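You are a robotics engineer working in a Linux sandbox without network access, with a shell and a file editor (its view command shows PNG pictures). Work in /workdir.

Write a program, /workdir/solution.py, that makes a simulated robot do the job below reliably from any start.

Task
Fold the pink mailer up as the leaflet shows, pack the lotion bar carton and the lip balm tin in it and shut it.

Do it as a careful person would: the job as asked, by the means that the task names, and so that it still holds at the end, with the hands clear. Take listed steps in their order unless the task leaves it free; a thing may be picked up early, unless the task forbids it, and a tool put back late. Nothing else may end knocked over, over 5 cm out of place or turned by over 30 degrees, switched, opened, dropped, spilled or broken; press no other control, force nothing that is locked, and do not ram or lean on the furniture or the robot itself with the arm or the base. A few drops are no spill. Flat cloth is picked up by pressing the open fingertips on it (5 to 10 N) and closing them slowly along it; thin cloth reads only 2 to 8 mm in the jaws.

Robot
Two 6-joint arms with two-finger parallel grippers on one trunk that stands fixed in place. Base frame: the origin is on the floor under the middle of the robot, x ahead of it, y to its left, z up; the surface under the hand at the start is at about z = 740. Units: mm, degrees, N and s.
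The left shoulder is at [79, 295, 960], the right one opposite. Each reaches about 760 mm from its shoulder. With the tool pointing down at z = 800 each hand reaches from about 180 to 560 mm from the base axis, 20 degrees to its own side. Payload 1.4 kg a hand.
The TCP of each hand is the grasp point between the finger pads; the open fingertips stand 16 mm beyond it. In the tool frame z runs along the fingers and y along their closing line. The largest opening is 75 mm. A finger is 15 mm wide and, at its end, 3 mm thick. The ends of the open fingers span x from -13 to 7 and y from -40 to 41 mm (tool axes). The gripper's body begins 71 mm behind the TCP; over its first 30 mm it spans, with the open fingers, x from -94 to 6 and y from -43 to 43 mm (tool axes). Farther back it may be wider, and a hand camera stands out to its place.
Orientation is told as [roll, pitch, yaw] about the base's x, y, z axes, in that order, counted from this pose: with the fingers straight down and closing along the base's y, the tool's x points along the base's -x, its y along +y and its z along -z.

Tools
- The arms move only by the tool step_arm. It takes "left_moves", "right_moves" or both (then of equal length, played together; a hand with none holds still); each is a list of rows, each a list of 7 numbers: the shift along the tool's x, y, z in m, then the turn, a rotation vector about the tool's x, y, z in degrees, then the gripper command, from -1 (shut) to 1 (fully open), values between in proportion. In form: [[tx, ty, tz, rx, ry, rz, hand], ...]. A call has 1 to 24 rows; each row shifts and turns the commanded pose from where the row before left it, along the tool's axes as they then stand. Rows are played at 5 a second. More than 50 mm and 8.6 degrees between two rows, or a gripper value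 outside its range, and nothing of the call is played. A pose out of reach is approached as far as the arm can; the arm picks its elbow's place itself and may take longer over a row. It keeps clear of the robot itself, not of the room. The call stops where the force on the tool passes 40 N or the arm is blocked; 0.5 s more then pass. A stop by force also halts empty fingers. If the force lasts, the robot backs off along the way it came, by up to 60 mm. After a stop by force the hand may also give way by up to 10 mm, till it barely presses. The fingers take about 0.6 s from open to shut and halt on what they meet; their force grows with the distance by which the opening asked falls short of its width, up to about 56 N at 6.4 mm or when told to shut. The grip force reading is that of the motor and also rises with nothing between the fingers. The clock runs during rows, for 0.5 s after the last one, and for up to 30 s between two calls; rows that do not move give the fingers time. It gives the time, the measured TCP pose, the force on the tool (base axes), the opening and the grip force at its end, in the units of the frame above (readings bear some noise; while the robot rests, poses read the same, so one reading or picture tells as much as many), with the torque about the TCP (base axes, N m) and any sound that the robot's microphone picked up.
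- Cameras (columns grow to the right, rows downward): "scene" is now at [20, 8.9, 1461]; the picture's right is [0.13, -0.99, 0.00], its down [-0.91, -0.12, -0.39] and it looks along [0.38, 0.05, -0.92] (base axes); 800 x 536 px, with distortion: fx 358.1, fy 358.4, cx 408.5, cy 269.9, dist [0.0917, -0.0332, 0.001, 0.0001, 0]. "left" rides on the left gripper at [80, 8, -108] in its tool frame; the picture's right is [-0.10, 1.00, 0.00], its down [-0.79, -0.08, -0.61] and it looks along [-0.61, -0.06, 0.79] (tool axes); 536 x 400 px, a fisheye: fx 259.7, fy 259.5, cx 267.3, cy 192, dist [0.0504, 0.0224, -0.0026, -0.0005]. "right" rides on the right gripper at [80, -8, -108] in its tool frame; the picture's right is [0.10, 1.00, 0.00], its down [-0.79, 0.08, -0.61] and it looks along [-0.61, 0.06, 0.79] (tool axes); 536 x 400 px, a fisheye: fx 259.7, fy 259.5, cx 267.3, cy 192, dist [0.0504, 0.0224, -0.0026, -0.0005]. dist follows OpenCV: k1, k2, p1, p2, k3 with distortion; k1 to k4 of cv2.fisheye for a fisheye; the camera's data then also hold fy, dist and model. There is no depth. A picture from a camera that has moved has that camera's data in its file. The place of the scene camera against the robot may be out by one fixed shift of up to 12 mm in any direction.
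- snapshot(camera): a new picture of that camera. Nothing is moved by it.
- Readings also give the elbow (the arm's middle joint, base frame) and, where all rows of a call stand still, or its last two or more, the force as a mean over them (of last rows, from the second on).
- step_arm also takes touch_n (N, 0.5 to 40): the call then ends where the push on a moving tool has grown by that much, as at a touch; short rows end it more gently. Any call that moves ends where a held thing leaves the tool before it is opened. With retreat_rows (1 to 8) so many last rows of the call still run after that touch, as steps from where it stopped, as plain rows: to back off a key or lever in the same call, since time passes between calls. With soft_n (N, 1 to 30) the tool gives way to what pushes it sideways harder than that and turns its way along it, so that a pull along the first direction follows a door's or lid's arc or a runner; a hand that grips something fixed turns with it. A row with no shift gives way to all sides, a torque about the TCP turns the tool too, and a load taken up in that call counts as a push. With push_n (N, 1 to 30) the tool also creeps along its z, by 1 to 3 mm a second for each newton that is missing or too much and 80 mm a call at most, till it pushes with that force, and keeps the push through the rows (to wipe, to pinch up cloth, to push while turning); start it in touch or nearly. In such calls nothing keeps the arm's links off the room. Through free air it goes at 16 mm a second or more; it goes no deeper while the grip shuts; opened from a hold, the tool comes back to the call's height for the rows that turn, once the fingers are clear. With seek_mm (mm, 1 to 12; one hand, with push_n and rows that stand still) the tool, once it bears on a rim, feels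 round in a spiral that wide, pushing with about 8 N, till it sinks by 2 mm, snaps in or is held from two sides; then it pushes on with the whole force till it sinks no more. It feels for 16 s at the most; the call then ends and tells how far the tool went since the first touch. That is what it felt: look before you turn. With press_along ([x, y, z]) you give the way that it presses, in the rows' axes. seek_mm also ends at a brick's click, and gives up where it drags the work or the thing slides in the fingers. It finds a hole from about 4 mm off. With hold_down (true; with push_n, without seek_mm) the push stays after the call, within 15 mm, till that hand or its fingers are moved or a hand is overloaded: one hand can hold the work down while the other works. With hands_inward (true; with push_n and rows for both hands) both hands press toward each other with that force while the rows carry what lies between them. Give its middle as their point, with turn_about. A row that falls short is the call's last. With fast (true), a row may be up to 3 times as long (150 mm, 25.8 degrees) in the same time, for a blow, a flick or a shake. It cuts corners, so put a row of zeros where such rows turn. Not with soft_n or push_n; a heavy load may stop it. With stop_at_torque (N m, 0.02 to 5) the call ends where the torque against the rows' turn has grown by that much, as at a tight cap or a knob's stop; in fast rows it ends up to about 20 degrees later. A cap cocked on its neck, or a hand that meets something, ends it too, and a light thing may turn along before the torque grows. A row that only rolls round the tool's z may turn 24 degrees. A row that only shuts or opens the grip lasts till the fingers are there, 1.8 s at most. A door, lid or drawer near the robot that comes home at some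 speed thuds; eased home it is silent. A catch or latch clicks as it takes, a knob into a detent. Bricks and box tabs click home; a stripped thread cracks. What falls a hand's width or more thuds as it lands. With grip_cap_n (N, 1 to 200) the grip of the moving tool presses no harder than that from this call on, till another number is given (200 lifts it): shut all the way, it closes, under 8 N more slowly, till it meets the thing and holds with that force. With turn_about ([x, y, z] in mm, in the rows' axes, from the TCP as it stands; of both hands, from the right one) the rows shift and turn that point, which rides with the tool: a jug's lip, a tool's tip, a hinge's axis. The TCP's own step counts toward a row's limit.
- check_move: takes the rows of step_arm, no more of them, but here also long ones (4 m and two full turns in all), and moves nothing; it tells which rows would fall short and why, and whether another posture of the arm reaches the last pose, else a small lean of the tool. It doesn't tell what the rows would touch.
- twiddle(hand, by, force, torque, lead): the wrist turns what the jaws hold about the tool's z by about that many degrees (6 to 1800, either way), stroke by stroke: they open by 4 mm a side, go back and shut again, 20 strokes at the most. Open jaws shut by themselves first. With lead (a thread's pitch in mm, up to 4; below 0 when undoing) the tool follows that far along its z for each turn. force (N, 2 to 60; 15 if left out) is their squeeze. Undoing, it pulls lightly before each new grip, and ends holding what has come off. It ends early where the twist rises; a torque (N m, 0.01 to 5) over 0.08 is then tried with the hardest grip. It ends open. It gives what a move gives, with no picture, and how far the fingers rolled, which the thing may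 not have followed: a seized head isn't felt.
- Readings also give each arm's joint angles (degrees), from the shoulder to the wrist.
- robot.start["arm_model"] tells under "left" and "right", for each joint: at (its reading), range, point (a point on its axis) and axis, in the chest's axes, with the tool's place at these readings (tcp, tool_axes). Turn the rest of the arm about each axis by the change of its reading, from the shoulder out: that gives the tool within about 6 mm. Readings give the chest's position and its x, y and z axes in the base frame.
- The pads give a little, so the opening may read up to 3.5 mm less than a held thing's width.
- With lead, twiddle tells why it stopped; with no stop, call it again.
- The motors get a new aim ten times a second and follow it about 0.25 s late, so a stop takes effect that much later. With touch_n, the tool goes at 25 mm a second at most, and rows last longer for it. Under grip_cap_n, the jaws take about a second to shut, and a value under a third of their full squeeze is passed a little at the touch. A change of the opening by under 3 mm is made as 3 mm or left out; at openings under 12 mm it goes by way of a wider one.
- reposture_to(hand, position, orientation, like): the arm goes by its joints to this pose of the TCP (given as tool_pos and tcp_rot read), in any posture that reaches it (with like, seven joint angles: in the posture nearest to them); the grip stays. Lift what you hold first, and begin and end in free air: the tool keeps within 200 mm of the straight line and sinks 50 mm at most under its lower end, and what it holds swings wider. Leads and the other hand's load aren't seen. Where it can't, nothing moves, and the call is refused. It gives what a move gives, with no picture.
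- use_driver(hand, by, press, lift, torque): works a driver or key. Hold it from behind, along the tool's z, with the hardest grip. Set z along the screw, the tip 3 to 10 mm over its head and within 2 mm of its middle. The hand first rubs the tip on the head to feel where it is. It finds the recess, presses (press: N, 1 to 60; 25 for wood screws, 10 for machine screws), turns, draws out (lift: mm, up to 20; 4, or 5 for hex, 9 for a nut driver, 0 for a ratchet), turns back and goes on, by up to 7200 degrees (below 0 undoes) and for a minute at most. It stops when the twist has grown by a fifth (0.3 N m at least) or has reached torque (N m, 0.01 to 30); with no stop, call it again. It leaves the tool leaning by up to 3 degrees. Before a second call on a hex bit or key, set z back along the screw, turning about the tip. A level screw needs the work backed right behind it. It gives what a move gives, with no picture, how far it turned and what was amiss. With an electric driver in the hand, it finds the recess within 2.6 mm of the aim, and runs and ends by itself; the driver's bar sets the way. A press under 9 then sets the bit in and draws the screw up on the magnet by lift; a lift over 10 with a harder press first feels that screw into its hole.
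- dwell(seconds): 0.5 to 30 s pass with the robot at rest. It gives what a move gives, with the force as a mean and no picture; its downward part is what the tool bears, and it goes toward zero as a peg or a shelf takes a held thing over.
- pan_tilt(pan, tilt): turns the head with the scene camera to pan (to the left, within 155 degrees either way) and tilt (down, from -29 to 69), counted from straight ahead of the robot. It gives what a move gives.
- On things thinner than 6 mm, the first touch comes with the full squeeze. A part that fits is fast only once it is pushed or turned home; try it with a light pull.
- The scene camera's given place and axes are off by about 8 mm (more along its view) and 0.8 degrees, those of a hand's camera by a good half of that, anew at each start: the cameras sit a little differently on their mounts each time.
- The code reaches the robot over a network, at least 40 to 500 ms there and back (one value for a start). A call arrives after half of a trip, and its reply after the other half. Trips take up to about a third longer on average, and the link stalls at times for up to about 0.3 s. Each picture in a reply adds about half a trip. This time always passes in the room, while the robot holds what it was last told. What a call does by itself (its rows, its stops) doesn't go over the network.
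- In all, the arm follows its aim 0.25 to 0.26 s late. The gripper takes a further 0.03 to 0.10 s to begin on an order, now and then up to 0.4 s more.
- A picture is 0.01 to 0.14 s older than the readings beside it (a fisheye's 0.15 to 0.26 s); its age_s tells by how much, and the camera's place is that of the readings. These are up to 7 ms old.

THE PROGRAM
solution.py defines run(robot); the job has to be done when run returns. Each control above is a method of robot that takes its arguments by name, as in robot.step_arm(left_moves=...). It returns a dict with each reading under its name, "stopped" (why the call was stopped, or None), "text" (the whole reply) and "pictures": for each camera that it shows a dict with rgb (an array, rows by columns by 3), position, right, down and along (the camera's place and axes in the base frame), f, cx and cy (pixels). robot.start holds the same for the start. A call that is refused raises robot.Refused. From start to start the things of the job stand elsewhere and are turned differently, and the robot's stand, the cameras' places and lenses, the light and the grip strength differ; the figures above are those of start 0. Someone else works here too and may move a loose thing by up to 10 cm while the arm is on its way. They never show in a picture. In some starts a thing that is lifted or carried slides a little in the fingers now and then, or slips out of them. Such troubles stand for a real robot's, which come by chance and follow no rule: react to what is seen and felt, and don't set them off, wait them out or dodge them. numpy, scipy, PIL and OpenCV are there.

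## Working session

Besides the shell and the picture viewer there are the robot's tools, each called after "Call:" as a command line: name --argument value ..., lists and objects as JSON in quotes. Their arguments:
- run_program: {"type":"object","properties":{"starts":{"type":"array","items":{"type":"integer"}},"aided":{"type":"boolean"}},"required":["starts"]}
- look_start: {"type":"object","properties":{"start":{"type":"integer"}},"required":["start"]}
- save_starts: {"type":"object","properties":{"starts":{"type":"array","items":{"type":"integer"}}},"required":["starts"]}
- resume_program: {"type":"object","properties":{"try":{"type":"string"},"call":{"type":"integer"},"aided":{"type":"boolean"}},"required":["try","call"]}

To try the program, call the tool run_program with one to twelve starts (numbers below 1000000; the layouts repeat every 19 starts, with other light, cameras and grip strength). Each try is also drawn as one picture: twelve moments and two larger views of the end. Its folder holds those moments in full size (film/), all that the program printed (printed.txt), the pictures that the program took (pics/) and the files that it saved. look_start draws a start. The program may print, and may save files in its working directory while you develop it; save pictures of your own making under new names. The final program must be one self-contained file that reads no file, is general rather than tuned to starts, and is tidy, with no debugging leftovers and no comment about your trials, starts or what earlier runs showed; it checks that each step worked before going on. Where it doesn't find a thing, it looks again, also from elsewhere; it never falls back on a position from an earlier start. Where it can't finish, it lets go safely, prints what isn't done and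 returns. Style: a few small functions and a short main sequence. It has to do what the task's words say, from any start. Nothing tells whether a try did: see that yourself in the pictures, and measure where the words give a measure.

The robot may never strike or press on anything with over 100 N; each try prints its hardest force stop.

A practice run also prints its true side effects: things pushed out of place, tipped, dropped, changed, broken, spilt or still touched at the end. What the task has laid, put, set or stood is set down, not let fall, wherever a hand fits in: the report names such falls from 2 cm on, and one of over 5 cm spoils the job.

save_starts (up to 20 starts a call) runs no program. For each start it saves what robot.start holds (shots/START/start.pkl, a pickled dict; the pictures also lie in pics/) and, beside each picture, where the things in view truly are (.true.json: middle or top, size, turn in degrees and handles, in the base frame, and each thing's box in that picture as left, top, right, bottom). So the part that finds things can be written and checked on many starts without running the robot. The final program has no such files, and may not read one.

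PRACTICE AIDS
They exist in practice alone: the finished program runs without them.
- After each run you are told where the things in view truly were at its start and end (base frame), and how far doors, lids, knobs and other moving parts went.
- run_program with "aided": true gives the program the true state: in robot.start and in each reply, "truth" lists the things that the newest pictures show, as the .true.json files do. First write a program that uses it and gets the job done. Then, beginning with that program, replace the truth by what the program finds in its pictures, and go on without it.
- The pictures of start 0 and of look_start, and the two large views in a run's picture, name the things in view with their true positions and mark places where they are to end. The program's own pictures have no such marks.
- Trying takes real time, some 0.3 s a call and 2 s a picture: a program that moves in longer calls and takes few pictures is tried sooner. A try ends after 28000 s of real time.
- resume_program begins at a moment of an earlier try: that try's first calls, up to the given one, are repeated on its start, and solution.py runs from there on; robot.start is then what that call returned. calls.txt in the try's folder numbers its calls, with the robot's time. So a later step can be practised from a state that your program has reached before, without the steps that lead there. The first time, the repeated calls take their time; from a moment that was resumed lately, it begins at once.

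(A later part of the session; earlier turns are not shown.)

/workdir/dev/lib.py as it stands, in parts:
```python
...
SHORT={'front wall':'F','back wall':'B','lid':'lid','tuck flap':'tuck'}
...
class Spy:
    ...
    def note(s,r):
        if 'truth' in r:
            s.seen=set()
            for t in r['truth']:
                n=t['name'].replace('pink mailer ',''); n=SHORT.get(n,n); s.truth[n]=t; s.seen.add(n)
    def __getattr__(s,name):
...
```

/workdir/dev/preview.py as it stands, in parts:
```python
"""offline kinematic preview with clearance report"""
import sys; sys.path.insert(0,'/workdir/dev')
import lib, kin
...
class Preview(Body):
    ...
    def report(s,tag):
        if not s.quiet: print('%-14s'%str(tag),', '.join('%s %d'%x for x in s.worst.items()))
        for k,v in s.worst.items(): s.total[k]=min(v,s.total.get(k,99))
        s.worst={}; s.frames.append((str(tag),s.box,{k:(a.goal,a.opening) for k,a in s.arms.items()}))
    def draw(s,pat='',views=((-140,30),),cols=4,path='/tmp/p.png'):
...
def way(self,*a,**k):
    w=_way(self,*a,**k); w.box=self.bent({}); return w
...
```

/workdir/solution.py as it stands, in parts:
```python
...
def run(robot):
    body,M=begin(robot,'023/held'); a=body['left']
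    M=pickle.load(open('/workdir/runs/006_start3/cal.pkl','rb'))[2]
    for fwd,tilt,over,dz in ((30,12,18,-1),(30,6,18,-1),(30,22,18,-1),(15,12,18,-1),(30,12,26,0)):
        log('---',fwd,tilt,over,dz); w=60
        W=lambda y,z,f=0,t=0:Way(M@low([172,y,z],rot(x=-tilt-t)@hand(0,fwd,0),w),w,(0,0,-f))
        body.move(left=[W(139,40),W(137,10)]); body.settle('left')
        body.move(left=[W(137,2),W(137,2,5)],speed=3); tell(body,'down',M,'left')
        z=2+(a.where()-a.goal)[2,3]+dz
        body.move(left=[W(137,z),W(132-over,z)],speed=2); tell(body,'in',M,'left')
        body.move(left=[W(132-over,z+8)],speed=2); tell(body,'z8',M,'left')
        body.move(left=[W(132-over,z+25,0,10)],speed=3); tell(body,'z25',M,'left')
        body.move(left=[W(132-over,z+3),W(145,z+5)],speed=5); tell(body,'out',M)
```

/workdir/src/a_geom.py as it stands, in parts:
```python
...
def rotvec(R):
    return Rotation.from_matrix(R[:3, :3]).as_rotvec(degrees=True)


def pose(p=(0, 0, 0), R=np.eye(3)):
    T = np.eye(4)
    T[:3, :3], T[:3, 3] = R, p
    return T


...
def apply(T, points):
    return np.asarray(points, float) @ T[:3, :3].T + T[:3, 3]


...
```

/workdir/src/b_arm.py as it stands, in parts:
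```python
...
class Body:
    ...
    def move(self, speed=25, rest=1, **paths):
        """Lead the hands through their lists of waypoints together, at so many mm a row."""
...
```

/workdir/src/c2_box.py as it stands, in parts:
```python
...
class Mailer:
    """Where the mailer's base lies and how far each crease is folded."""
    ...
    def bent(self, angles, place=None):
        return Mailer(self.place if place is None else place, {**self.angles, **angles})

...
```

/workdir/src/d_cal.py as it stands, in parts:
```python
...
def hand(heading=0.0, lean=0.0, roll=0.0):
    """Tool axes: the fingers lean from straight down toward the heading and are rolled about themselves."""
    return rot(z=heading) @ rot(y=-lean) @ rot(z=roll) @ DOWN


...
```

```bash
cd /workdir; cat >> dev/lib.py <<'EOF'
LONG={'F':'front','B':'back','lid':'lid','tuck':'tuck'}
for _s in SIDE:
    for _a,_b in (('front ear','fe'),('back ear','be'),('outer','o'),('top','t'),('inner','i'),('wing','w')): LONG[_s[0].upper()+_b]=_s+' '+_a
def layouts():
    import json
    o=[]
    for k in range(19):
        T={t['name']:t for t in json.load(open(glob.glob(f'/workdir/shots/{k}/pics/*scene*.true.json')[0]))['things']}
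        m=T['pink mailer']; o.append((pose([*m['centre'][:2],740],rot(z=m['yaw']+90)),T))
    return o
EOF
python - <<'EOF'
import sys; sys.path.insert(0,'/workdir/dev')
from lib import *
P={}
for M,T in layouts():
    for n,t in T.items():
        if 'pivot' in t: P.setdefault(SHORT[n.replace('pink mailer ','')],[]).append(np.r_[apply(inv(M),t['pivot']),apply(inv(M),t['centre'])])
for k,v in P.items(): print(k,len(v),np.mean(v,0))
print(pickle.load(open('/workdir/runs/006_start3/cal.pkl','rb'))[2][:3,3],rotvec(pickle.load(open('/workdir/runs/006_start3/cal.pkl','rb'))[2]))
EOF
cat > /tmp/pa.py <<'EOF'
import sys; sys.path.insert(0,'/workdir/dev')
from preview import *
def stepA(b,box,side):
    o=OTHER[side]; w=50
    R=hand(-50,20,0)
    b.move(**{o:[box.way(o,'base',(15,35,50),R,0),box.way(o,'base',(15,35,3.5),R,0,(0,0,-28))]}); b.report('hold')
    def W(B,y,z,tilt,fwd):
        R=rot(x=-tilt)@hand(0,fwd,0)
        return box.bent({'back':B,'lid':min(B*.5,6) if B<40 else 2}).way(side,'lid',np.array([228,y,z])-R[:,1]*(w/2+1.5),R,w)
    b.move(**{side:[W(0,80,40,10,35),W(0,75,1.5,10,35)]}); b.report('down')
    for k in ((5,75,0,35,35),(12,72,-3,50,28),(25,68,-5,60,15),(45,60,-7,75,-5),(70,55,-4,90,-25)):
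        b.move(**{side:W(*k)}); b.report(k[0])
for i,(M,_) in enumerate(layouts()):
    if i not in (0,3,4,5,8,12,15): continue
    side=min(SIDE,key=lambda s:norm(apply(M,[228,73*SIDE[s],0])-[60,300*SIDE[s],740]))
    b=Preview(); b.quiet=i!=3; stepA(b,Mailer(M),side); print(i,side,', '.join('%s %d'%x for x in b.total.items()))
    if i==3: b.draw()
EOF
time python /tmp/pa.py
```

```text
Rt 14 [   0.4 -149.4    1.     0.1 -152.9    1. ]
Ro 15 [  -0.1  -88.4    1.    -0.  -119.2    1. ]
Ri 15 [   0.4 -156.1    1.     0.5 -185.9    1. ]
Rbe 11 [  82.8  -85.     1.    80.8 -107.6    1. ]
Rfe 16 [ -82.7  -85.1    1.   -80.5 -107.7    1. ]
Lbe 12 [ 82.6  84.8   1.   80.4 107.5   1. ]
Lt 12 [ -0.1 149.3   1.   -0.2 152.8   1. ]
Lo 14 [ -0.2  88.4   1.   -0.1 119.    1. ]
Li 14 [ -0.2 156.2   1.   -0.2 185.7   1. ]
Lw 8 [160.8  77.1   1.  162.4  99.3   1. ]
Rw 6 [161.1 -77.    1.  162.9 -99.    1. ]
B 10 [51.6  0.   1.  82.4 -0.1  1. ]
Lfe 12 [-82.9  84.7   1.  -80.7 107.4   1. ]
F 11 [-51.6  -0.2   1.  -81.5  -0.2   1. ]
lid 8 [112.7  -0.2   1.  162.6  -0.3   1. ]
tuck 2 [212.    0.3   1.  239.4   0.9   1. ]
[390.8  65.3 740. ] [0. 0. 4.]
0 left hands 44, l tip/tuck -1, r body/lid 3
hold           
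down           far -642, hands 44
5              far -636, l tip/tuck -1
12             far -621
25             far -622
45             far -622
70             far -608, r body/lid 3
3 left far -642, hands 44, l tip/tuck -1, r body/lid 3
4 right far -658, hands 46, r tip/tuck -1, l body/lid 3
5 left far -662, hands 44, l tip/tuck -1, r body/lid 3
8 left far -681, hands 44, l tip/tuck -1, r body/lid 3
12 right hands 46, far -605, r tip/tuck -1, r J4 -7, l body/lid 3
15 right hands 46, r tip/tuck -1, l body/lid 3
real	0m34.785s
user	0m35.075s
sys	0m0.141s
```

View /tmp/p.png

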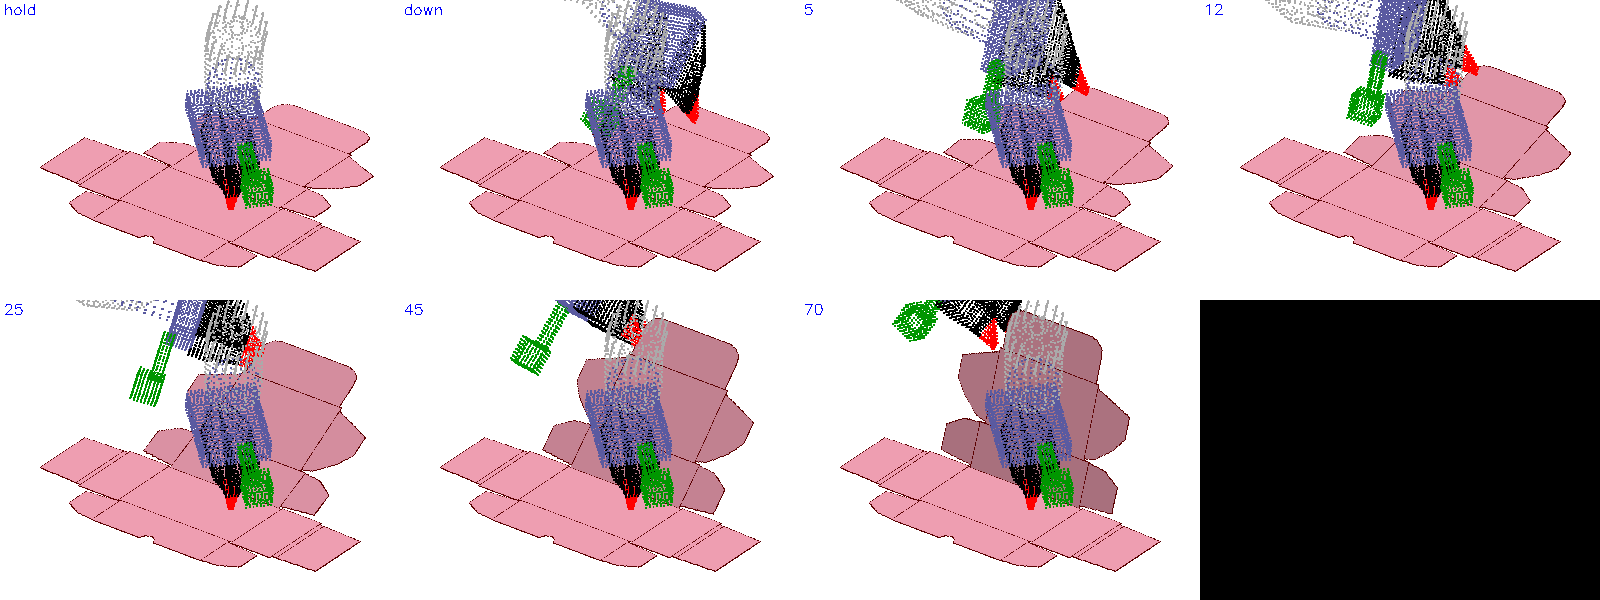

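```bash
cd /workdir; ls; ls runs; wc -l src/* dev/*; cat src/a_geom.py src/b_arm.py
```

```text
dev
pics
runs
shots
solution.py
src
start0
002_start3
003_start1
003_start3
004_start3
005_start3
006_start3
007_start3
008_start3
009_start3
010_start3
011_start3
012_start3
013_start3
014_start3
015_start3
016_start3
017_start3
018_start3
019_start3
020_start3
021_start3
022_start3
023_start3
024_start3
025_start3
      96 src/a_geom.py
     190 src/b_arm.py
      55 src/c2_box.py
     152 src/c_view.py
      73 src/d_cal.py
       0 dev/__pycache__
      34 dev/bot0.py
      30 dev/cal0.py
      27 dev/exp_crease.py
      19 dev/fr0.py
      66 dev/kin.py
      80 dev/lib.py
   14558 dev/obs3.pkl
     110 dev/preview.py
    4430 dev/rect.png
      14 dev/sheet.py
      24 dev/tips0.py
      39 dev/vis0.py
   19997 total
import cv2
import numpy as np
from scipy.ndimage import map_coordinates
from scipy.optimize import least_squares
from scipy.spatial.transform import Rotation

inv, norm = np.linalg.inv, np.linalg.norm

# ---------------------------------------------------------------- geometry (mm, degrees)

TABLE = 740.0
SIDE = {"left": 1, "right": -1}
OTHER = {"left": "right", "right": "left"}
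DOWN = np.diag([-1.0, 1.0, -1.0])
TIP = np.array([2.0, 0.0, 16.0])  # middle of the fingers' ends in the tool frame
LIMITS = np.array([[-148, 173], [-88, 118], [2, 175], [-88, 88], [2, 178], [-118, 118.0]])


def rot(x=0.0, y=0.0, z=0.0):
    """Matrix of a rotation vector."""
    return cv2.Rodrigues(np.radians([float(x), float(y), float(z)]))[0]


def rotvec(R):
    return Rotation.from_matrix(R[:3, :3]).as_rotvec(degrees=True)


def pose(p=(0, 0, 0), R=np.eye(3)):
    T = np.eye(4)
    T[:3, :3], T[:3, 3] = R, p
    return T


def twist(x):
    return pose(x[:3], rot(*x[3:6]))


def apply(T, points):
    return np.asarray(points, float) @ T[:3, :3].T + T[:3, 3]


def between(A, B, t):
    turn = rot(*(t * rotvec(inv(A) @ B)))
    return pose(A[:3, 3] * (1 - t) + B[:3, 3] * t, A[:3, :3] @ turn)


def unit(v):
    return v / (norm(v, axis=-1, keepdims=True) + 1e-12)


def sin(a):
    return np.sin(np.radians(a))


def cos(a):
    return np.cos(np.radians(a))


def atan2(y, x):
    return np.degrees(np.arctan2(y, x))


def forward(side, q):
    """TCP pose of the ideal arm."""
    s = SIDE[side]
    yaw = rot(z=-s * q[0])
    pitch = rot(y=q[1] + q[2] + q[3] - 180)
    wrist = (rot(y=q[1]) @ [0, 0, 264] + rot(y=q[1] + q[2] - 90) @ [245, 0, 60]
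             + pitch @ [0, 0, -74] + [20, 0, 0])
    R = yaw @ pitch @ rot(x=s * (q[4] - 90)) @ rot(z=s * q[5]) @ DOWN
    return pose([60, 300 * s, 960] + yaw @ wrist + R @ [44, 0, 166.3], R)


def inverse(side, T):
    """Joint angles of the ideal arm; NaN where the pose is too far away."""
    s = SIDE[side]
    wrist = apply(T, [-44, 0, -166.3]) - [60, 300 * s, 960]
    yaw = atan2(wrist[1], wrist[0])
    R = rot(z=-yaw) @ T[:3, :3] @ DOWN
    pitch, roll = atan2(R[0, 2], R[2, 2]), atan2(-R[1, 2], np.hypot(R[1, 0], R[1, 1]))
    x, _, z = rot(z=-yaw) @ wrist - [20, 0, 0] - rot(y=pitch) @ [0, 0, -74]
    fore = np.hypot(245, 60)
    c = (x * x + z * z - 264 ** 2 - fore ** 2) / (2 * 264 * fore)
    if abs(c) > 1:
        return np.full(6, np.nan)
    bend = np.degrees(np.arccos(c))
    q2 = atan2(x, z) - atan2(fore * sin(bend), 264 + fore * c)
    q3 = bend + atan2(60, 245)
    return np.array([-s * yaw, q2, q3, pitch + 180 - q2 - q3, 90 + s * roll, s * atan2(R[1, 0], R[1, 1])])


def weight_torque(q):
    """Rough torque (N m) that the arm's own weight puts on each joint."""
    wrist = -1.2 * sin(q[1] + q[2] + q[3] - 180)
    elbow = 4.9 * sin(q[1] + q[2] - 13.8) + wrist
    return np.array([0, 8.3 * sin(q[1]) + elbow, elbow, wrist, 0, 0])


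# ---------------------------------------------------------------- arms

class Failed(Exception):
    """A step could not be done."""


class Arm:
    """One arm: what it was told, what it reads, and how its true pose differs from that."""

    STIFFNESS = np.radians([80, 80, 80, 10, 10, 10])  # N m per degree
    # errors: 4 joint offsets, 6 of the base, 6 of the camera's mount, 3 of flex, 2 of backlash
    USUAL = np.r_[np.zeros(16), 0.05, 0.0, 0.4, 0.18, 0.05]
    SPREAD = np.r_[1, 1, 4, 4, 10, 10, 8, 1, 1, 2, 4, 4, 4, 0.5, 0.5, 3, 0.04, 0.05, 0.3, 0.1, 0.05]

    def __init__(self, side, start):
        self.side = side
        self.errors = self.USUAL.copy()
        self.drag = np.ones(6)    # friction of each joint, against the usual
        self.droop = np.zeros(6)  # where each joint rests, against its command
        self.way = np.zeros(6)    # the way each joint last went, -1 to 1
        self.force = np.zeros(3)
        self.opening = 75.0
        self.read(start)
        self.sent = self.reading
        self.mount = inv(self.reading) @ camera_pose(start["pictures"][side])
        self.goal = self.where()

    def read(self, reply):
        R = Rotation.from_euler("xyz", reply[self.side + "_tcp_rot"], degrees=True).as_matrix()
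        self.reading = pose(reply[self.side + "_tool_pos"], R @ DOWN)
        self.q = inverse(self.side, self.reading)
        self.width = reply[self.side + "_grip_width"]

    def base(self, errors):
        foot = pose([60, 300 * SIDE[self.side], 960])
        return foot @ twist(errors[4:10]) @ inv(foot)

    @staticmethod
    def joint_error(errors, q, way):
        return (np.r_[0, errors[:4], 0] + np.r_[0, errors[16:19], 0, 0] * weight_torque(q)
                - np.r_[errors[19:21], 0, 0, 0, 0] * way + np.r_[0, 0, 0, 0, 0, errors[21]])

    def true_tool(self, q, way, errors):
        return self.base(errors) @ forward(self.side, q + self.joint_error(errors, q, way))

    def loaded_way(self):
        return np.tanh(5 * (inverse(self.side, self.sent) - self.q))

    def where(self):
        """True pose of the fingers' ends."""
        return self.true_tool(self.q, self.loaded_way(), self.errors) @ pose(TIP)

    def camera(self):
        return self.where() @ pose(-TIP) @ self.mount @ twist(self.errors[10:16])

    def joints_for(self, tip):
        """Readings at which the fingers' ends are truly at this pose, backlash aside."""
        q = inverse(self.side, inv(self.base(self.errors)) @ tip @ pose(-TIP))
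        return q - self.joint_error(self.errors, q, np.zeros(6))

    def reaches(self, tip, margin=4):
        q = self.joints_for(tip)
        return bool(np.all(q > LIMITS[:, 0] + margin) and np.all(q < LIMITS[:, 1] - margin) and q[2] > 24)

    @staticmethod
    def usual_friction(q):
        return np.array([0.27, 0.15, 0.25, 0.55, 0.7, 0.52]) + [0, 0.125, 0.13, 0.35, 0, 0] * abs(weight_torque(q))

    def give(self, q, force):
        """Joint offsets that make the soft joints press with this force at the fingers' ends."""
        if not np.any(force):
            return np.zeros(6)
        here = apply(forward(self.side, q), TIP)
        levers = np.array([apply(forward(self.side, q + d), TIP) - here for d in np.eye(6) * 0.1])
        return levers @ force / np.radians(100) / self.STIFFNESS

    def row(self, tip, force, opening, trim=0):
        """The row that takes the fingers' ends to a true pose, friction allowed for."""
        q = self.joints_for(tip)
        if np.isnan(q).any():
            raise Failed("a pose is out of the %s arm's reach" % self.side)
        self.way = np.clip(self.way + (q - self.joints_for(self.goal)) / 0.12, -1, 1)
        lead = 0.92 * self.drag * self.usual_friction(q) + np.r_[self.errors[19:21], 0, 0, 0, 0]
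        aim = q + lead * self.way - self.droop + self.give(q, force) + trim
        self.goal, self.force, self.opening = tip, force, opening
        return forward(self.side, np.clip(aim, LIMITS[:, 0] + 0.5, LIMITS[:, 1] - 0.5))


Arm.USUAL = np.r_[Arm.USUAL, 0]
Arm.SPREAD = np.r_[1, 1, 4, 4, 10, 10, 8, 1, 1, 2, 4, 4, 4, 0.5, 0.5, 0.5, 0.04, 0.05, 0.3, 0.1, 0.05, 3]


class Body:
    """Both arms and the cameras."""

    def __init__(self, robot):
        self.robot = robot
        self.arms = {side: Arm(side, robot.start) for side in SIDE}
        self.head = np.eye(4)  # error of the scene camera's given pose
        self.sounds = ""

    def __getitem__(self, side):
        return self.arms[side]

    def take(self, reply):
        for arm in self.arms.values():
            arm.read(reply)
        self.reply = reply
        self.sounds += " ".join(line for line in reply["text"].splitlines() if "click" in line)

    def reposture(self, side, tool):
        """Go to a TCP pose by the joints; afterwards the commanded pose is known exactly."""
        angles = Rotation.from_matrix(tool[:3, :3] @ DOWN).as_euler("xyz", degrees=True)
        self.take(self.robot.reposture_to(hand=side, position=tool[:3, 3].tolist(), orientation=angles.tolist()))
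        arm = self[side]
        arm.sent, arm.force = tool, np.zeros(3)
        arm.way, arm.goal = arm.loaded_way(), arm.where()

    def play(self, aims, **options):
        """Send commanded poses: a list of {side: (pose, opening)}."""
        rows = {side: [] for side in aims[0]}
        for aim in aims:
            steps = [inv(self[side].sent) @ T for side, (T, _) in aim.items()]
            parts = 1 + int(max(max(norm(D[:3, 3]) / 48, norm(rotvec(D)) / 8.3) for D in steps))
            for side, (T, opening) in aim.items():
                arm, start = self[side], self[side].sent
                for k in range(1, parts + 1):
                    D = inv(arm.sent) @ between(start, T, k / parts)
                    rows[side].append(np.r_[D[:3, 3] / 1000, rotvec(D), np.clip(opening / 37.5 - 1, -1, 1)].tolist())
                    arm.sent = arm.sent @ D
        for k in range(0, len(rows[side]), 24):
            self.take(self.robot.step_arm(**{s + "_moves": r[k:k + 24] for s, r in rows.items()}, **options))
            if self.reply["stopped"]:
                raise Failed("a move was stopped: %s" % self.reply["stopped"])

    def move(self, speed=25, rest=1, **paths):
        """Lead the hands through their lists of waypoints together, at so many mm a row."""
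        paths = {side: p if isinstance(p, list) else [p] for side, p in paths.items()}
        aims = []
        for k in range(max(map(len, paths.values()))):
            legs = {}
            for side, path in paths.items():
                arm, to = self[side], path[min(k, len(path) - 1)]
                legs[side] = Way(arm.goal, arm.opening, arm.force), to
            count = int(np.ceil(max(a.rows_to(b, speed) for a, b in legs.values())))
            for t in np.arange(1, count + 1) / count:
                points = {side: a.toward(b, t) for side, (a, b) in legs.items()}
                aims.append({side: (self[side].row(p.tip, p.force, p.opening), p.opening) for side, p in points.items()})
        self.play(aims + aims[-1:] * rest)

    def settle(self, *sides, within=0.7, tries=4):
        """Work off what friction leaves between the goal and the readings (in free air)."""
        trims = {side: np.zeros(6) for side in sides}
        for _ in range(tries):
            aim = {}
            for side in sides:
                arm = self[side]
                if norm((arm.where() - arm.goal)[:3, 3]) > within:
                    miss = arm.joints_for(arm.goal) - arm.joints_for(arm.where())
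                    off = abs(miss) > [0.05, 0.05, 0.06, 0.1, 0.12, 0.3]
                    back = off & (miss * arm.way <= 0)
                    trims[side] = np.where(back, 0, trims[side] + off * (abs(arm.way) == 1) * np.clip(miss, -1, 1))
                    arm.way = np.where(off, np.sign(miss), arm.way)
                    aim[side] = arm.row(arm.goal, arm.force, arm.opening, trims[side]), arm.opening
            if not aim:
                return
            self.play([aim] * 2)

    def look(self, camera):
        data = self.robot.snapshot(camera=camera)["pictures"][camera]
        return View(data, camera_pose(data) @ self.head if camera == "scene" else self[camera].camera())


class Way:
    """A waypoint: true pose of the fingers' ends, their opening, and the force that they press with."""

    def __init__(self, tip, opening=None, force=(0, 0, 0)):
        self.tip, self.opening, self.force = tip, opening, np.array(force, float)

    def rows_to(self, other, speed):
        D = inv(self.tip) @ other.tip
        gap = 0 if other.opening is None else abs(other.opening - self.opening)
        return max(1, norm(D[:3, 3]) / speed, norm(rotvec(D)) / min(7, 1 + speed / 2),
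                   norm(other.force - self.force) / 3, gap / 25)

    def toward(self, other, t):
        opening = self.opening if other.opening is None else self.opening + t * (other.opening - self.opening)
        return Way(between(self.tip, other.tip, t), opening, self.force + t * (other.force - self.force))wc: dev/__pycache__: Is a directory
```

```bash
cd /workdir; cat src/c2_box.py src/c_view.py src/d_cal.py
```

```text
# ---------------------------------------------------------------- the mailer

def both_halves(half):
    return half + [(x, -y) for x, y in half[::-1]]


# The flat blank: x runs from the front wall to the lid, y to the left, from the middle of the base.
# For each panel: the one it hangs on, a point of the crease, and its outline.
PANELS = {
    "base": (None, (0, 0), both_halves([(51.6, 88.4), (-51.6, 88.4)])),
    "front": ("base", (-51.6, 0), both_halves([(-51.6, 85), (-112, 85), (-112, 11), (-104, 8), (-101, 2)])),
    "back": ("base", (51.6, 0), both_halves([(112.7, 85), (51.6, 85)])),
    "lid": ("back", (112.7, 0), both_halves([(212, 77), (112.7, 77)])),
    "tuck": ("lid", (212, 0), both_halves([(268, 53), (265.3, 63), (258, 70.3), (248, 73), (212, 73)]))}
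for name, parent, crease, outline in [
        ("front ear", "front", 85, [(-55, 85), (-60, 133.5), (-94.5, 133.5), (-109, 109), (-111, 85)]),
        ("back ear", "back", 85, [(111, 85), (109, 109), (94.5, 133.5), (60, 133.5), (55, 85)]),
        ("outer", "base", 88.4, [(53.5, 88.4), (53.5, 149.3), (-53.5, 149.3), (-53.5, 88.4)]),
        ("top", "%s outer", 149.3, [(50, 149.3), (49.5, 156.2), (-49.5, 156.2), (-50, 149.3)]),
        ("inner", "%s top", 156.2, [(49.5, 156.2), (46.5, 215.5), (-46.5, 215.5), (-49.5, 156.2)]),
        ("wing", "lid", 77, [(207, 77), (186.5, 130.5), (157, 130.5), (138, 116.5), (118.5, 92), (114, 77)])]:
    for side, s in SIDE.items():
        PANELS[side + " " + name] = parent.replace("%s", side), (0, s * crease), [(x, s * y) for x, y in outline][::s]


def mirrored(side, T):
    """A pose that is given for the left hand, for either hand."""
    flip = np.diag([1, SIDE[side], 1, 1])
    return flip @ T @ flip


class Mailer:
    """Where the mailer's base lies and how far each crease is folded."""

    def __init__(self, place, angles=None):
        self.place, self.angles = place, dict(angles or dict.fromkeys(PANELS, 0.0))

    def bent(self, angles, place=None):
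        return Mailer(self.place if place is None else place, {**self.angles, **angles})

    def frame(self, panel):
        """Takes a panel's points from the middle plane of the flat blank into the room."""
        parent, crease, _ = PANELS[panel]
        if parent is None:
            return self.place @ pose([0, 0, 1.5])
        point = np.r_[crease, 0]
        turn = rot(*self.angles[panel] * unit(np.cross(point, [0, 0, 1])))
        return self.frame(parent) @ pose(point - turn @ point, turn)

    def way(self, side, panel, point, R, opening=None, force=(0, 0, 0)):
        """A waypoint against a panel, given as for the left hand; the force is in the base's axes."""
        push = self.place[:3, :3] @ (np.array(force) * [1, SIDE[side], 1])
        return Way(self.frame(panel) @ mirrored(side, pose(point, R)), opening, push)


# ---------------------------------------------------------------- pictures

def camera_pose(data):
    axes = np.array([data["right"], data["down"], data["along"]]).T
    return pose(data["position"], Rotation.from_matrix(axes).as_matrix())


class View:
    """A picture with its lens and the pose of its camera."""

    def __init__(self, data, camera):
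        self.data, self.camera = data, camera
        self.rgb = cv2.GaussianBlur(np.asarray(data["rgb"], np.float32), (0, 0), 0.8)
        self.pink = (self.rgb[..., 0] - self.rgb[..., 1]) / (self.rgb[..., 0] + 25)
        self.light = self.rgb.max(-1)

    def project(self, points, camera=None):
        x, y, z = np.moveaxis(apply(inv(self.camera if camera is None else camera), points), -1, 0)
        k = self.data["dist"]
        if self.data["model"] == "fisheye":
            r = np.hypot(x, y) + 1e-9
            t = np.arctan2(r, z)
            s = t * np.polyval([k[3], k[2], k[1], k[0], 1], np.minimum(t * t, 2.6)) / r
            a, b = x * s, y * s
        else:
            x, y = x / z, y / z
            r2 = x * x + y * y
            s = np.polyval([k[4], k[1], k[0], 1], np.minimum(r2, 2.5))
            a = x * s + 2 * k[2] * x * y + k[3] * (r2 + 2 * x * x)
            b = y * s + 2 * k[3] * x * y + k[2] * (r2 + 2 * y * y)
        return np.stack([self.data["f"] * a + self.data["cx"], self.data["fy"] * b + self.data["cy"]], -1)


def sample(image, pixels):
    return map_coordinates(image, [pixels[..., 1], pixels[..., 0]], order=1, cval=np.nan)


# Half of the flat blank's outline. x runs from the front wall to the lid, y to the left.
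OUTLINE = [
    [(268, 0), (268, 53), (266.5, 60.7), (262.1, 67.1), (255.7, 71.5), (248, 73), (214, 73)],
    [(206.5, 79), (186.5, 130.5), (157, 130.5), (147, 124), (138, 116.5), (126.5, 104), (118.5, 92), (115, 82)],
    [(111, 87), (109, 109), (94.5, 133.5), (60, 133.5)], [(53.5, 137), (53.5, 148)],
    [(49.5, 152), (46.5, 215.5), (12, 215.5)], [(-12, 215.5), (-46.5, 215.5), (-49.5, 152)],
    [(-53.5, 148), (-53.5, 137)], [(-60, 133.5), (-94.5, 133.5), (-109, 109), (-111, 87)],
    [(-112, 84), (-112, 13)]]


def outline_points():
    """Points along the flat blank's edge and their outward normals."""
    points, normals = [], []
    for line in map(np.array, OUTLINE):
        for a, b in zip(line, line[1:]):
            count, along = max(1, int(norm(b - a) / 5)), unit(b - a)
            for t in (np.arange(count) + 0.5) / count:
                for s in (1, -1):
                    points.append([*(a + t * (b - a)) * [1, s], 2.5])
                    normals.append([along[1], -s * along[0], 0])
    return np.array(points), np.array(normals)


def outline_edges(view, blank, reach):
    """Where the picture shows the flat blank's edge: model points, their pixels, the edge's normals there."""
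    points, normals = outline_points()
    at, out, along = (view.project(apply(blank, points + d)) for d in (0, normals, np.cross([0, 0, 1], normals)))
    across = unit((along - at)[:, ::-1] * [1, -1])
    across *= np.sign((across * (out - at)).sum(1))[:, None]
    steps = np.arange(-reach - 3, reach + 3.1, 0.5)
    lines = at[:, None] + across[:, None] * steps[:, None]
    pink, light = sample(view.pink, lines), np.nan_to_num(sample(view.light, lines))
    clear = np.minimum(light[:, :-12], light[:, 12:]) > 0.4 * np.percentile(light, 85)
    drop = np.nan_to_num((pink[:, 3:-9] - pink[:, 9:-3]) * clear)
    near = abs(np.arange(drop.shape[1]) - drop.argmax(1)[:, None]) < 6
    weights = np.maximum(drop - 0.5 * drop.max(1)[:, None], 0) * near
    shift = weights @ steps[6:-6] / (weights.sum(1) + 1e-9)
    seen = drop.max(1) > 0.035
    return apply(blank, points[seen]), (at + across * shift[:, None])[seen], across[seen]


def edge_misses(view, edges, camera):
    points, pixels, across = edges
    return ((view.project(points, camera) - pixels) * across).sum(1)


def lock_on_blank(view, blank, reaches=(40, 25, 15, 8, 4, 3)):
    """Correct the view's camera pose by the flat blank's outline; gives the edges, or None if they don't fit."""
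    for reach in reaches:
        edges = outline_edges(view, blank, reach)
        fit = least_squares(lambda x: np.r_[edge_misses(view, edges, view.camera @ twist(x)), 0.05 * x],
                            np.zeros(6), loss="cauchy", f_scale=reach / 5)
        view.camera = view.camera @ twist(fit.x)
    return edges if (abs(fit.fun[:-6]) < 0.7).sum() > max(50, 0.6 * len(edges[0])) else None


def top_view(view, height, x=(130, 800), y=(-560, 560), step=2.0):
    """The picture as a map of the level plane at this height, and the place of each of its cells."""
    grid = np.stack(np.meshgrid(np.arange(*x, step), np.arange(*y, step), [height], indexing="ij"), -1)[:, :, 0]
    pixels = view.project(grid).astype(np.float32)
    return cv2.remap(view.rgb, pixels[..., 0], pixels[..., 1], cv2.INTER_LINEAR), grid


def find_blank(view):
    """Pose of the flat blank in a scene picture, or None."""
    image, grid = top_view(view, TABLE + 3, x=(-120, 900), y=(-600, 600), step=4.0)
    pink = np.clip((image[..., 0] - image[..., 1]) / (image[..., 0] + 25), 0, 0.25)
    half = np.concatenate(OUTLINE)
    shape = np.r_[half, half[::-1] * [1, -1]]
    best = 0.5, None
    for yaw in range(-180, 180, 3):
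        stencil = np.zeros((141, 141), np.float32)
        corners = shape @ rot(z=yaw)[:2, :2].T / 4 + 70
        cv2.fillPoly(stencil, [np.round(corners[:, ::-1] * 16).astype(np.int32)], 1, shift=4)
        _, score, _, (col, row) = cv2.minMaxLoc(cv2.matchTemplate(pink, stencil, cv2.TM_CCOEFF_NORMED))
        if score > best[0]:
            best = score, pose([*grid[row + 70, col + 70, :2], TABLE], rot(z=yaw))
    blank = best[1]
    if blank is None:
        return None
    for reach in (8, 4, 3):
        points, pixels, across = outline_edges(view, blank, reach)
        local = apply(inv(blank), points)
        fit = least_squares(lambda x: edge_misses(view, (apply(blank @ slide(x), local), pixels, across), None),
                            np.zeros(3), loss="cauchy", f_scale=reach / 3)
        blank = blank @ slide(fit.x)
    return blank


def slide(x):
    """A shift and a turn on the table."""
    return pose([x[0], x[1], 0], rot(z=x[2]))


FINGER_ENDS = np.array([[6.5, -38.4, 16], [6.5, 38.4, 16]])


def finger_end_pixels(views, mount):
    """Where a hand's camera shows the ends of its open fingers."""
    image = np.percentile([v.rgb[..., 0] for v in views], 70, axis=0)
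    found = []
    for end in FINGER_ENDS:
        at, behind = views[0].project([end, end - [4, 0, 20]], mount)
        along = unit(at - behind)
        across = along[::-1] * [-1, 1]
        a, b = np.meshgrid(np.arange(-45, 35, 0.25), np.arange(-35, 35, 0.25), indexing="ij")
        patch = sample(image, at + a[..., None] * along + b[..., None] * across)
        dark = patch < np.percentile(patch, [2, 65]).mean()
        labels = cv2.connectedComponents(dark.astype(np.uint8))[1]
        finger = labels == np.bincount(labels[0][dark[0]]).argmax()
        top = a[finger & (finger.sum(1) >= 8)[:, None]].max()
        found.append(at + top * along + b[finger & (a > top - 5)].mean() * across)
    return np.array(found)


# ---------------------------------------------------------------- getting ready

def parked(side):
    return pose([300, 400 * SIDE[side], 930], DOWN)


def hand(heading=0.0, lean=0.0, roll=0.0):
    """Tool axes: the fingers lean from straight down toward the heading and are rolled about themselves."""
    return rot(z=heading) @ rot(y=-lean) @ rot(z=roll) @ DOWN


def locate_blank(body):
    """Find the flat blank with the scene camera, and correct that camera by it."""
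    for pan, tilt in ((0, 62), (0, 50), (20, 60), (-20, 60)):
        body.take(body.robot.pan_tilt(pan=pan, tilt=tilt))
        view = body.look("scene")
        blank = find_blank(view)
        given = view.camera
        if blank is not None and lock_on_blank(view, blank, (6, 4, 3)):
            body.head = body.head @ inv(given) @ view.camera
            return blank
    raise Failed("the flat mailer was not found")


# Poses for the left hand to see the blank from: place against the blank's middle, heading, lean, roll.
SURVEY = [((40, 130, 130), -40, 10, 0), ((60, 150, 70), -80, 35, -10), ((20, 110, 60), -90, 40, 60),
          ((90, 60, 70), -90, 25, 85), ((110, 30, 110), -50, 0, 50), ((70, -30, 70), 20, 20, -30),
          ((20, -70, 90), -45, 25, -25), ((-20, -20, 60), -60, 0, -50), ((-30, 40, 70), -20, 30, -65),
          ((30, 20, 120), -75, 15, 0), ((100, 90, 60), -30, 20, 20), ((40, 60, 50), -130, 20, 80)]


def calibrate(body, side, blank):
    """Learn an arm's errors from its camera's views of the flat blank."""
    arm, s = body[side], SIDE[side]
    shots, rests = [], []
    for (x, y, z), heading, lean, roll in SURVEY:
        tip = pose(blank[:3, 3] + [x, s * y, z], hand(s * heading, lean, s * roll))
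        if not arm.reaches(tip, 8):
            continue
        body.move(**{side: Way(tip, 75)}, speed=35, rest=3)
        rests.append((arm.q - inverse(side, arm.sent), arm.way * arm.usual_friction(arm.q), abs(arm.way) == 1))
        view = body.look(side)
        edges = lock_on_blank(view, blank)
        if edges:
            shots.append((view, edges, arm.q, arm.loaded_way()))
            if len(shots) in (1, 3):
                fit_errors(arm, shots)
    if len(shots) < 5:
        raise Failed("the %s hand's camera did not see the mailer well enough" % side)
    fit = fit_errors(arm, shots, finger_end_pixels([shot[0] for shot in shots], arm.mount))
    lag, friction, valid = map(np.array, zip(*rests))
    for j in range(6):
        def misses(x):
            return np.r_[((x[0] - x[1] * friction[:, j] - lag[:, j]) * valid[:, j]), 0.5 * x[0], 0.3 * (x[1] - 1)]
        arm.droop[j], arm.drag[j] = least_squares(misses, [0, 1], loss="soft_l1", f_scale=0.15).x
    log(side, len(shots), np.median(abs(fit.fun)), arm.errors, arm.droop, arm.drag)  # DEV
    body.move(**{side: Way(parked(side))}, speed=40, rest=0)


def fit_errors(arm, shots, ends=None):
    def misses(errors):
        mount = arm.mount @ twist(errors[10:16])
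        parts = [edge_misses(view, edges, arm.true_tool(q, way, errors) @ mount) for view, edges, q, way in shots]
        parts = [0.35 * np.concatenate(parts) * trusted, (errors - arm.USUAL) / arm.SPREAD]
        if ends is not None:
            parts.append(3 * (shots[0][0].project(FINGER_ENDS, mount) - ends).ravel())
        return np.concatenate(parts)
    trusted = np.concatenate([abs(edge_misses(view, edges, None)) < 1 for view, edges, _, _ in shots])
    fit = least_squares(misses, arm.errors, x_scale=arm.SPREAD, max_nfev=12)
    arm.errors = fit.x
    return fit
```

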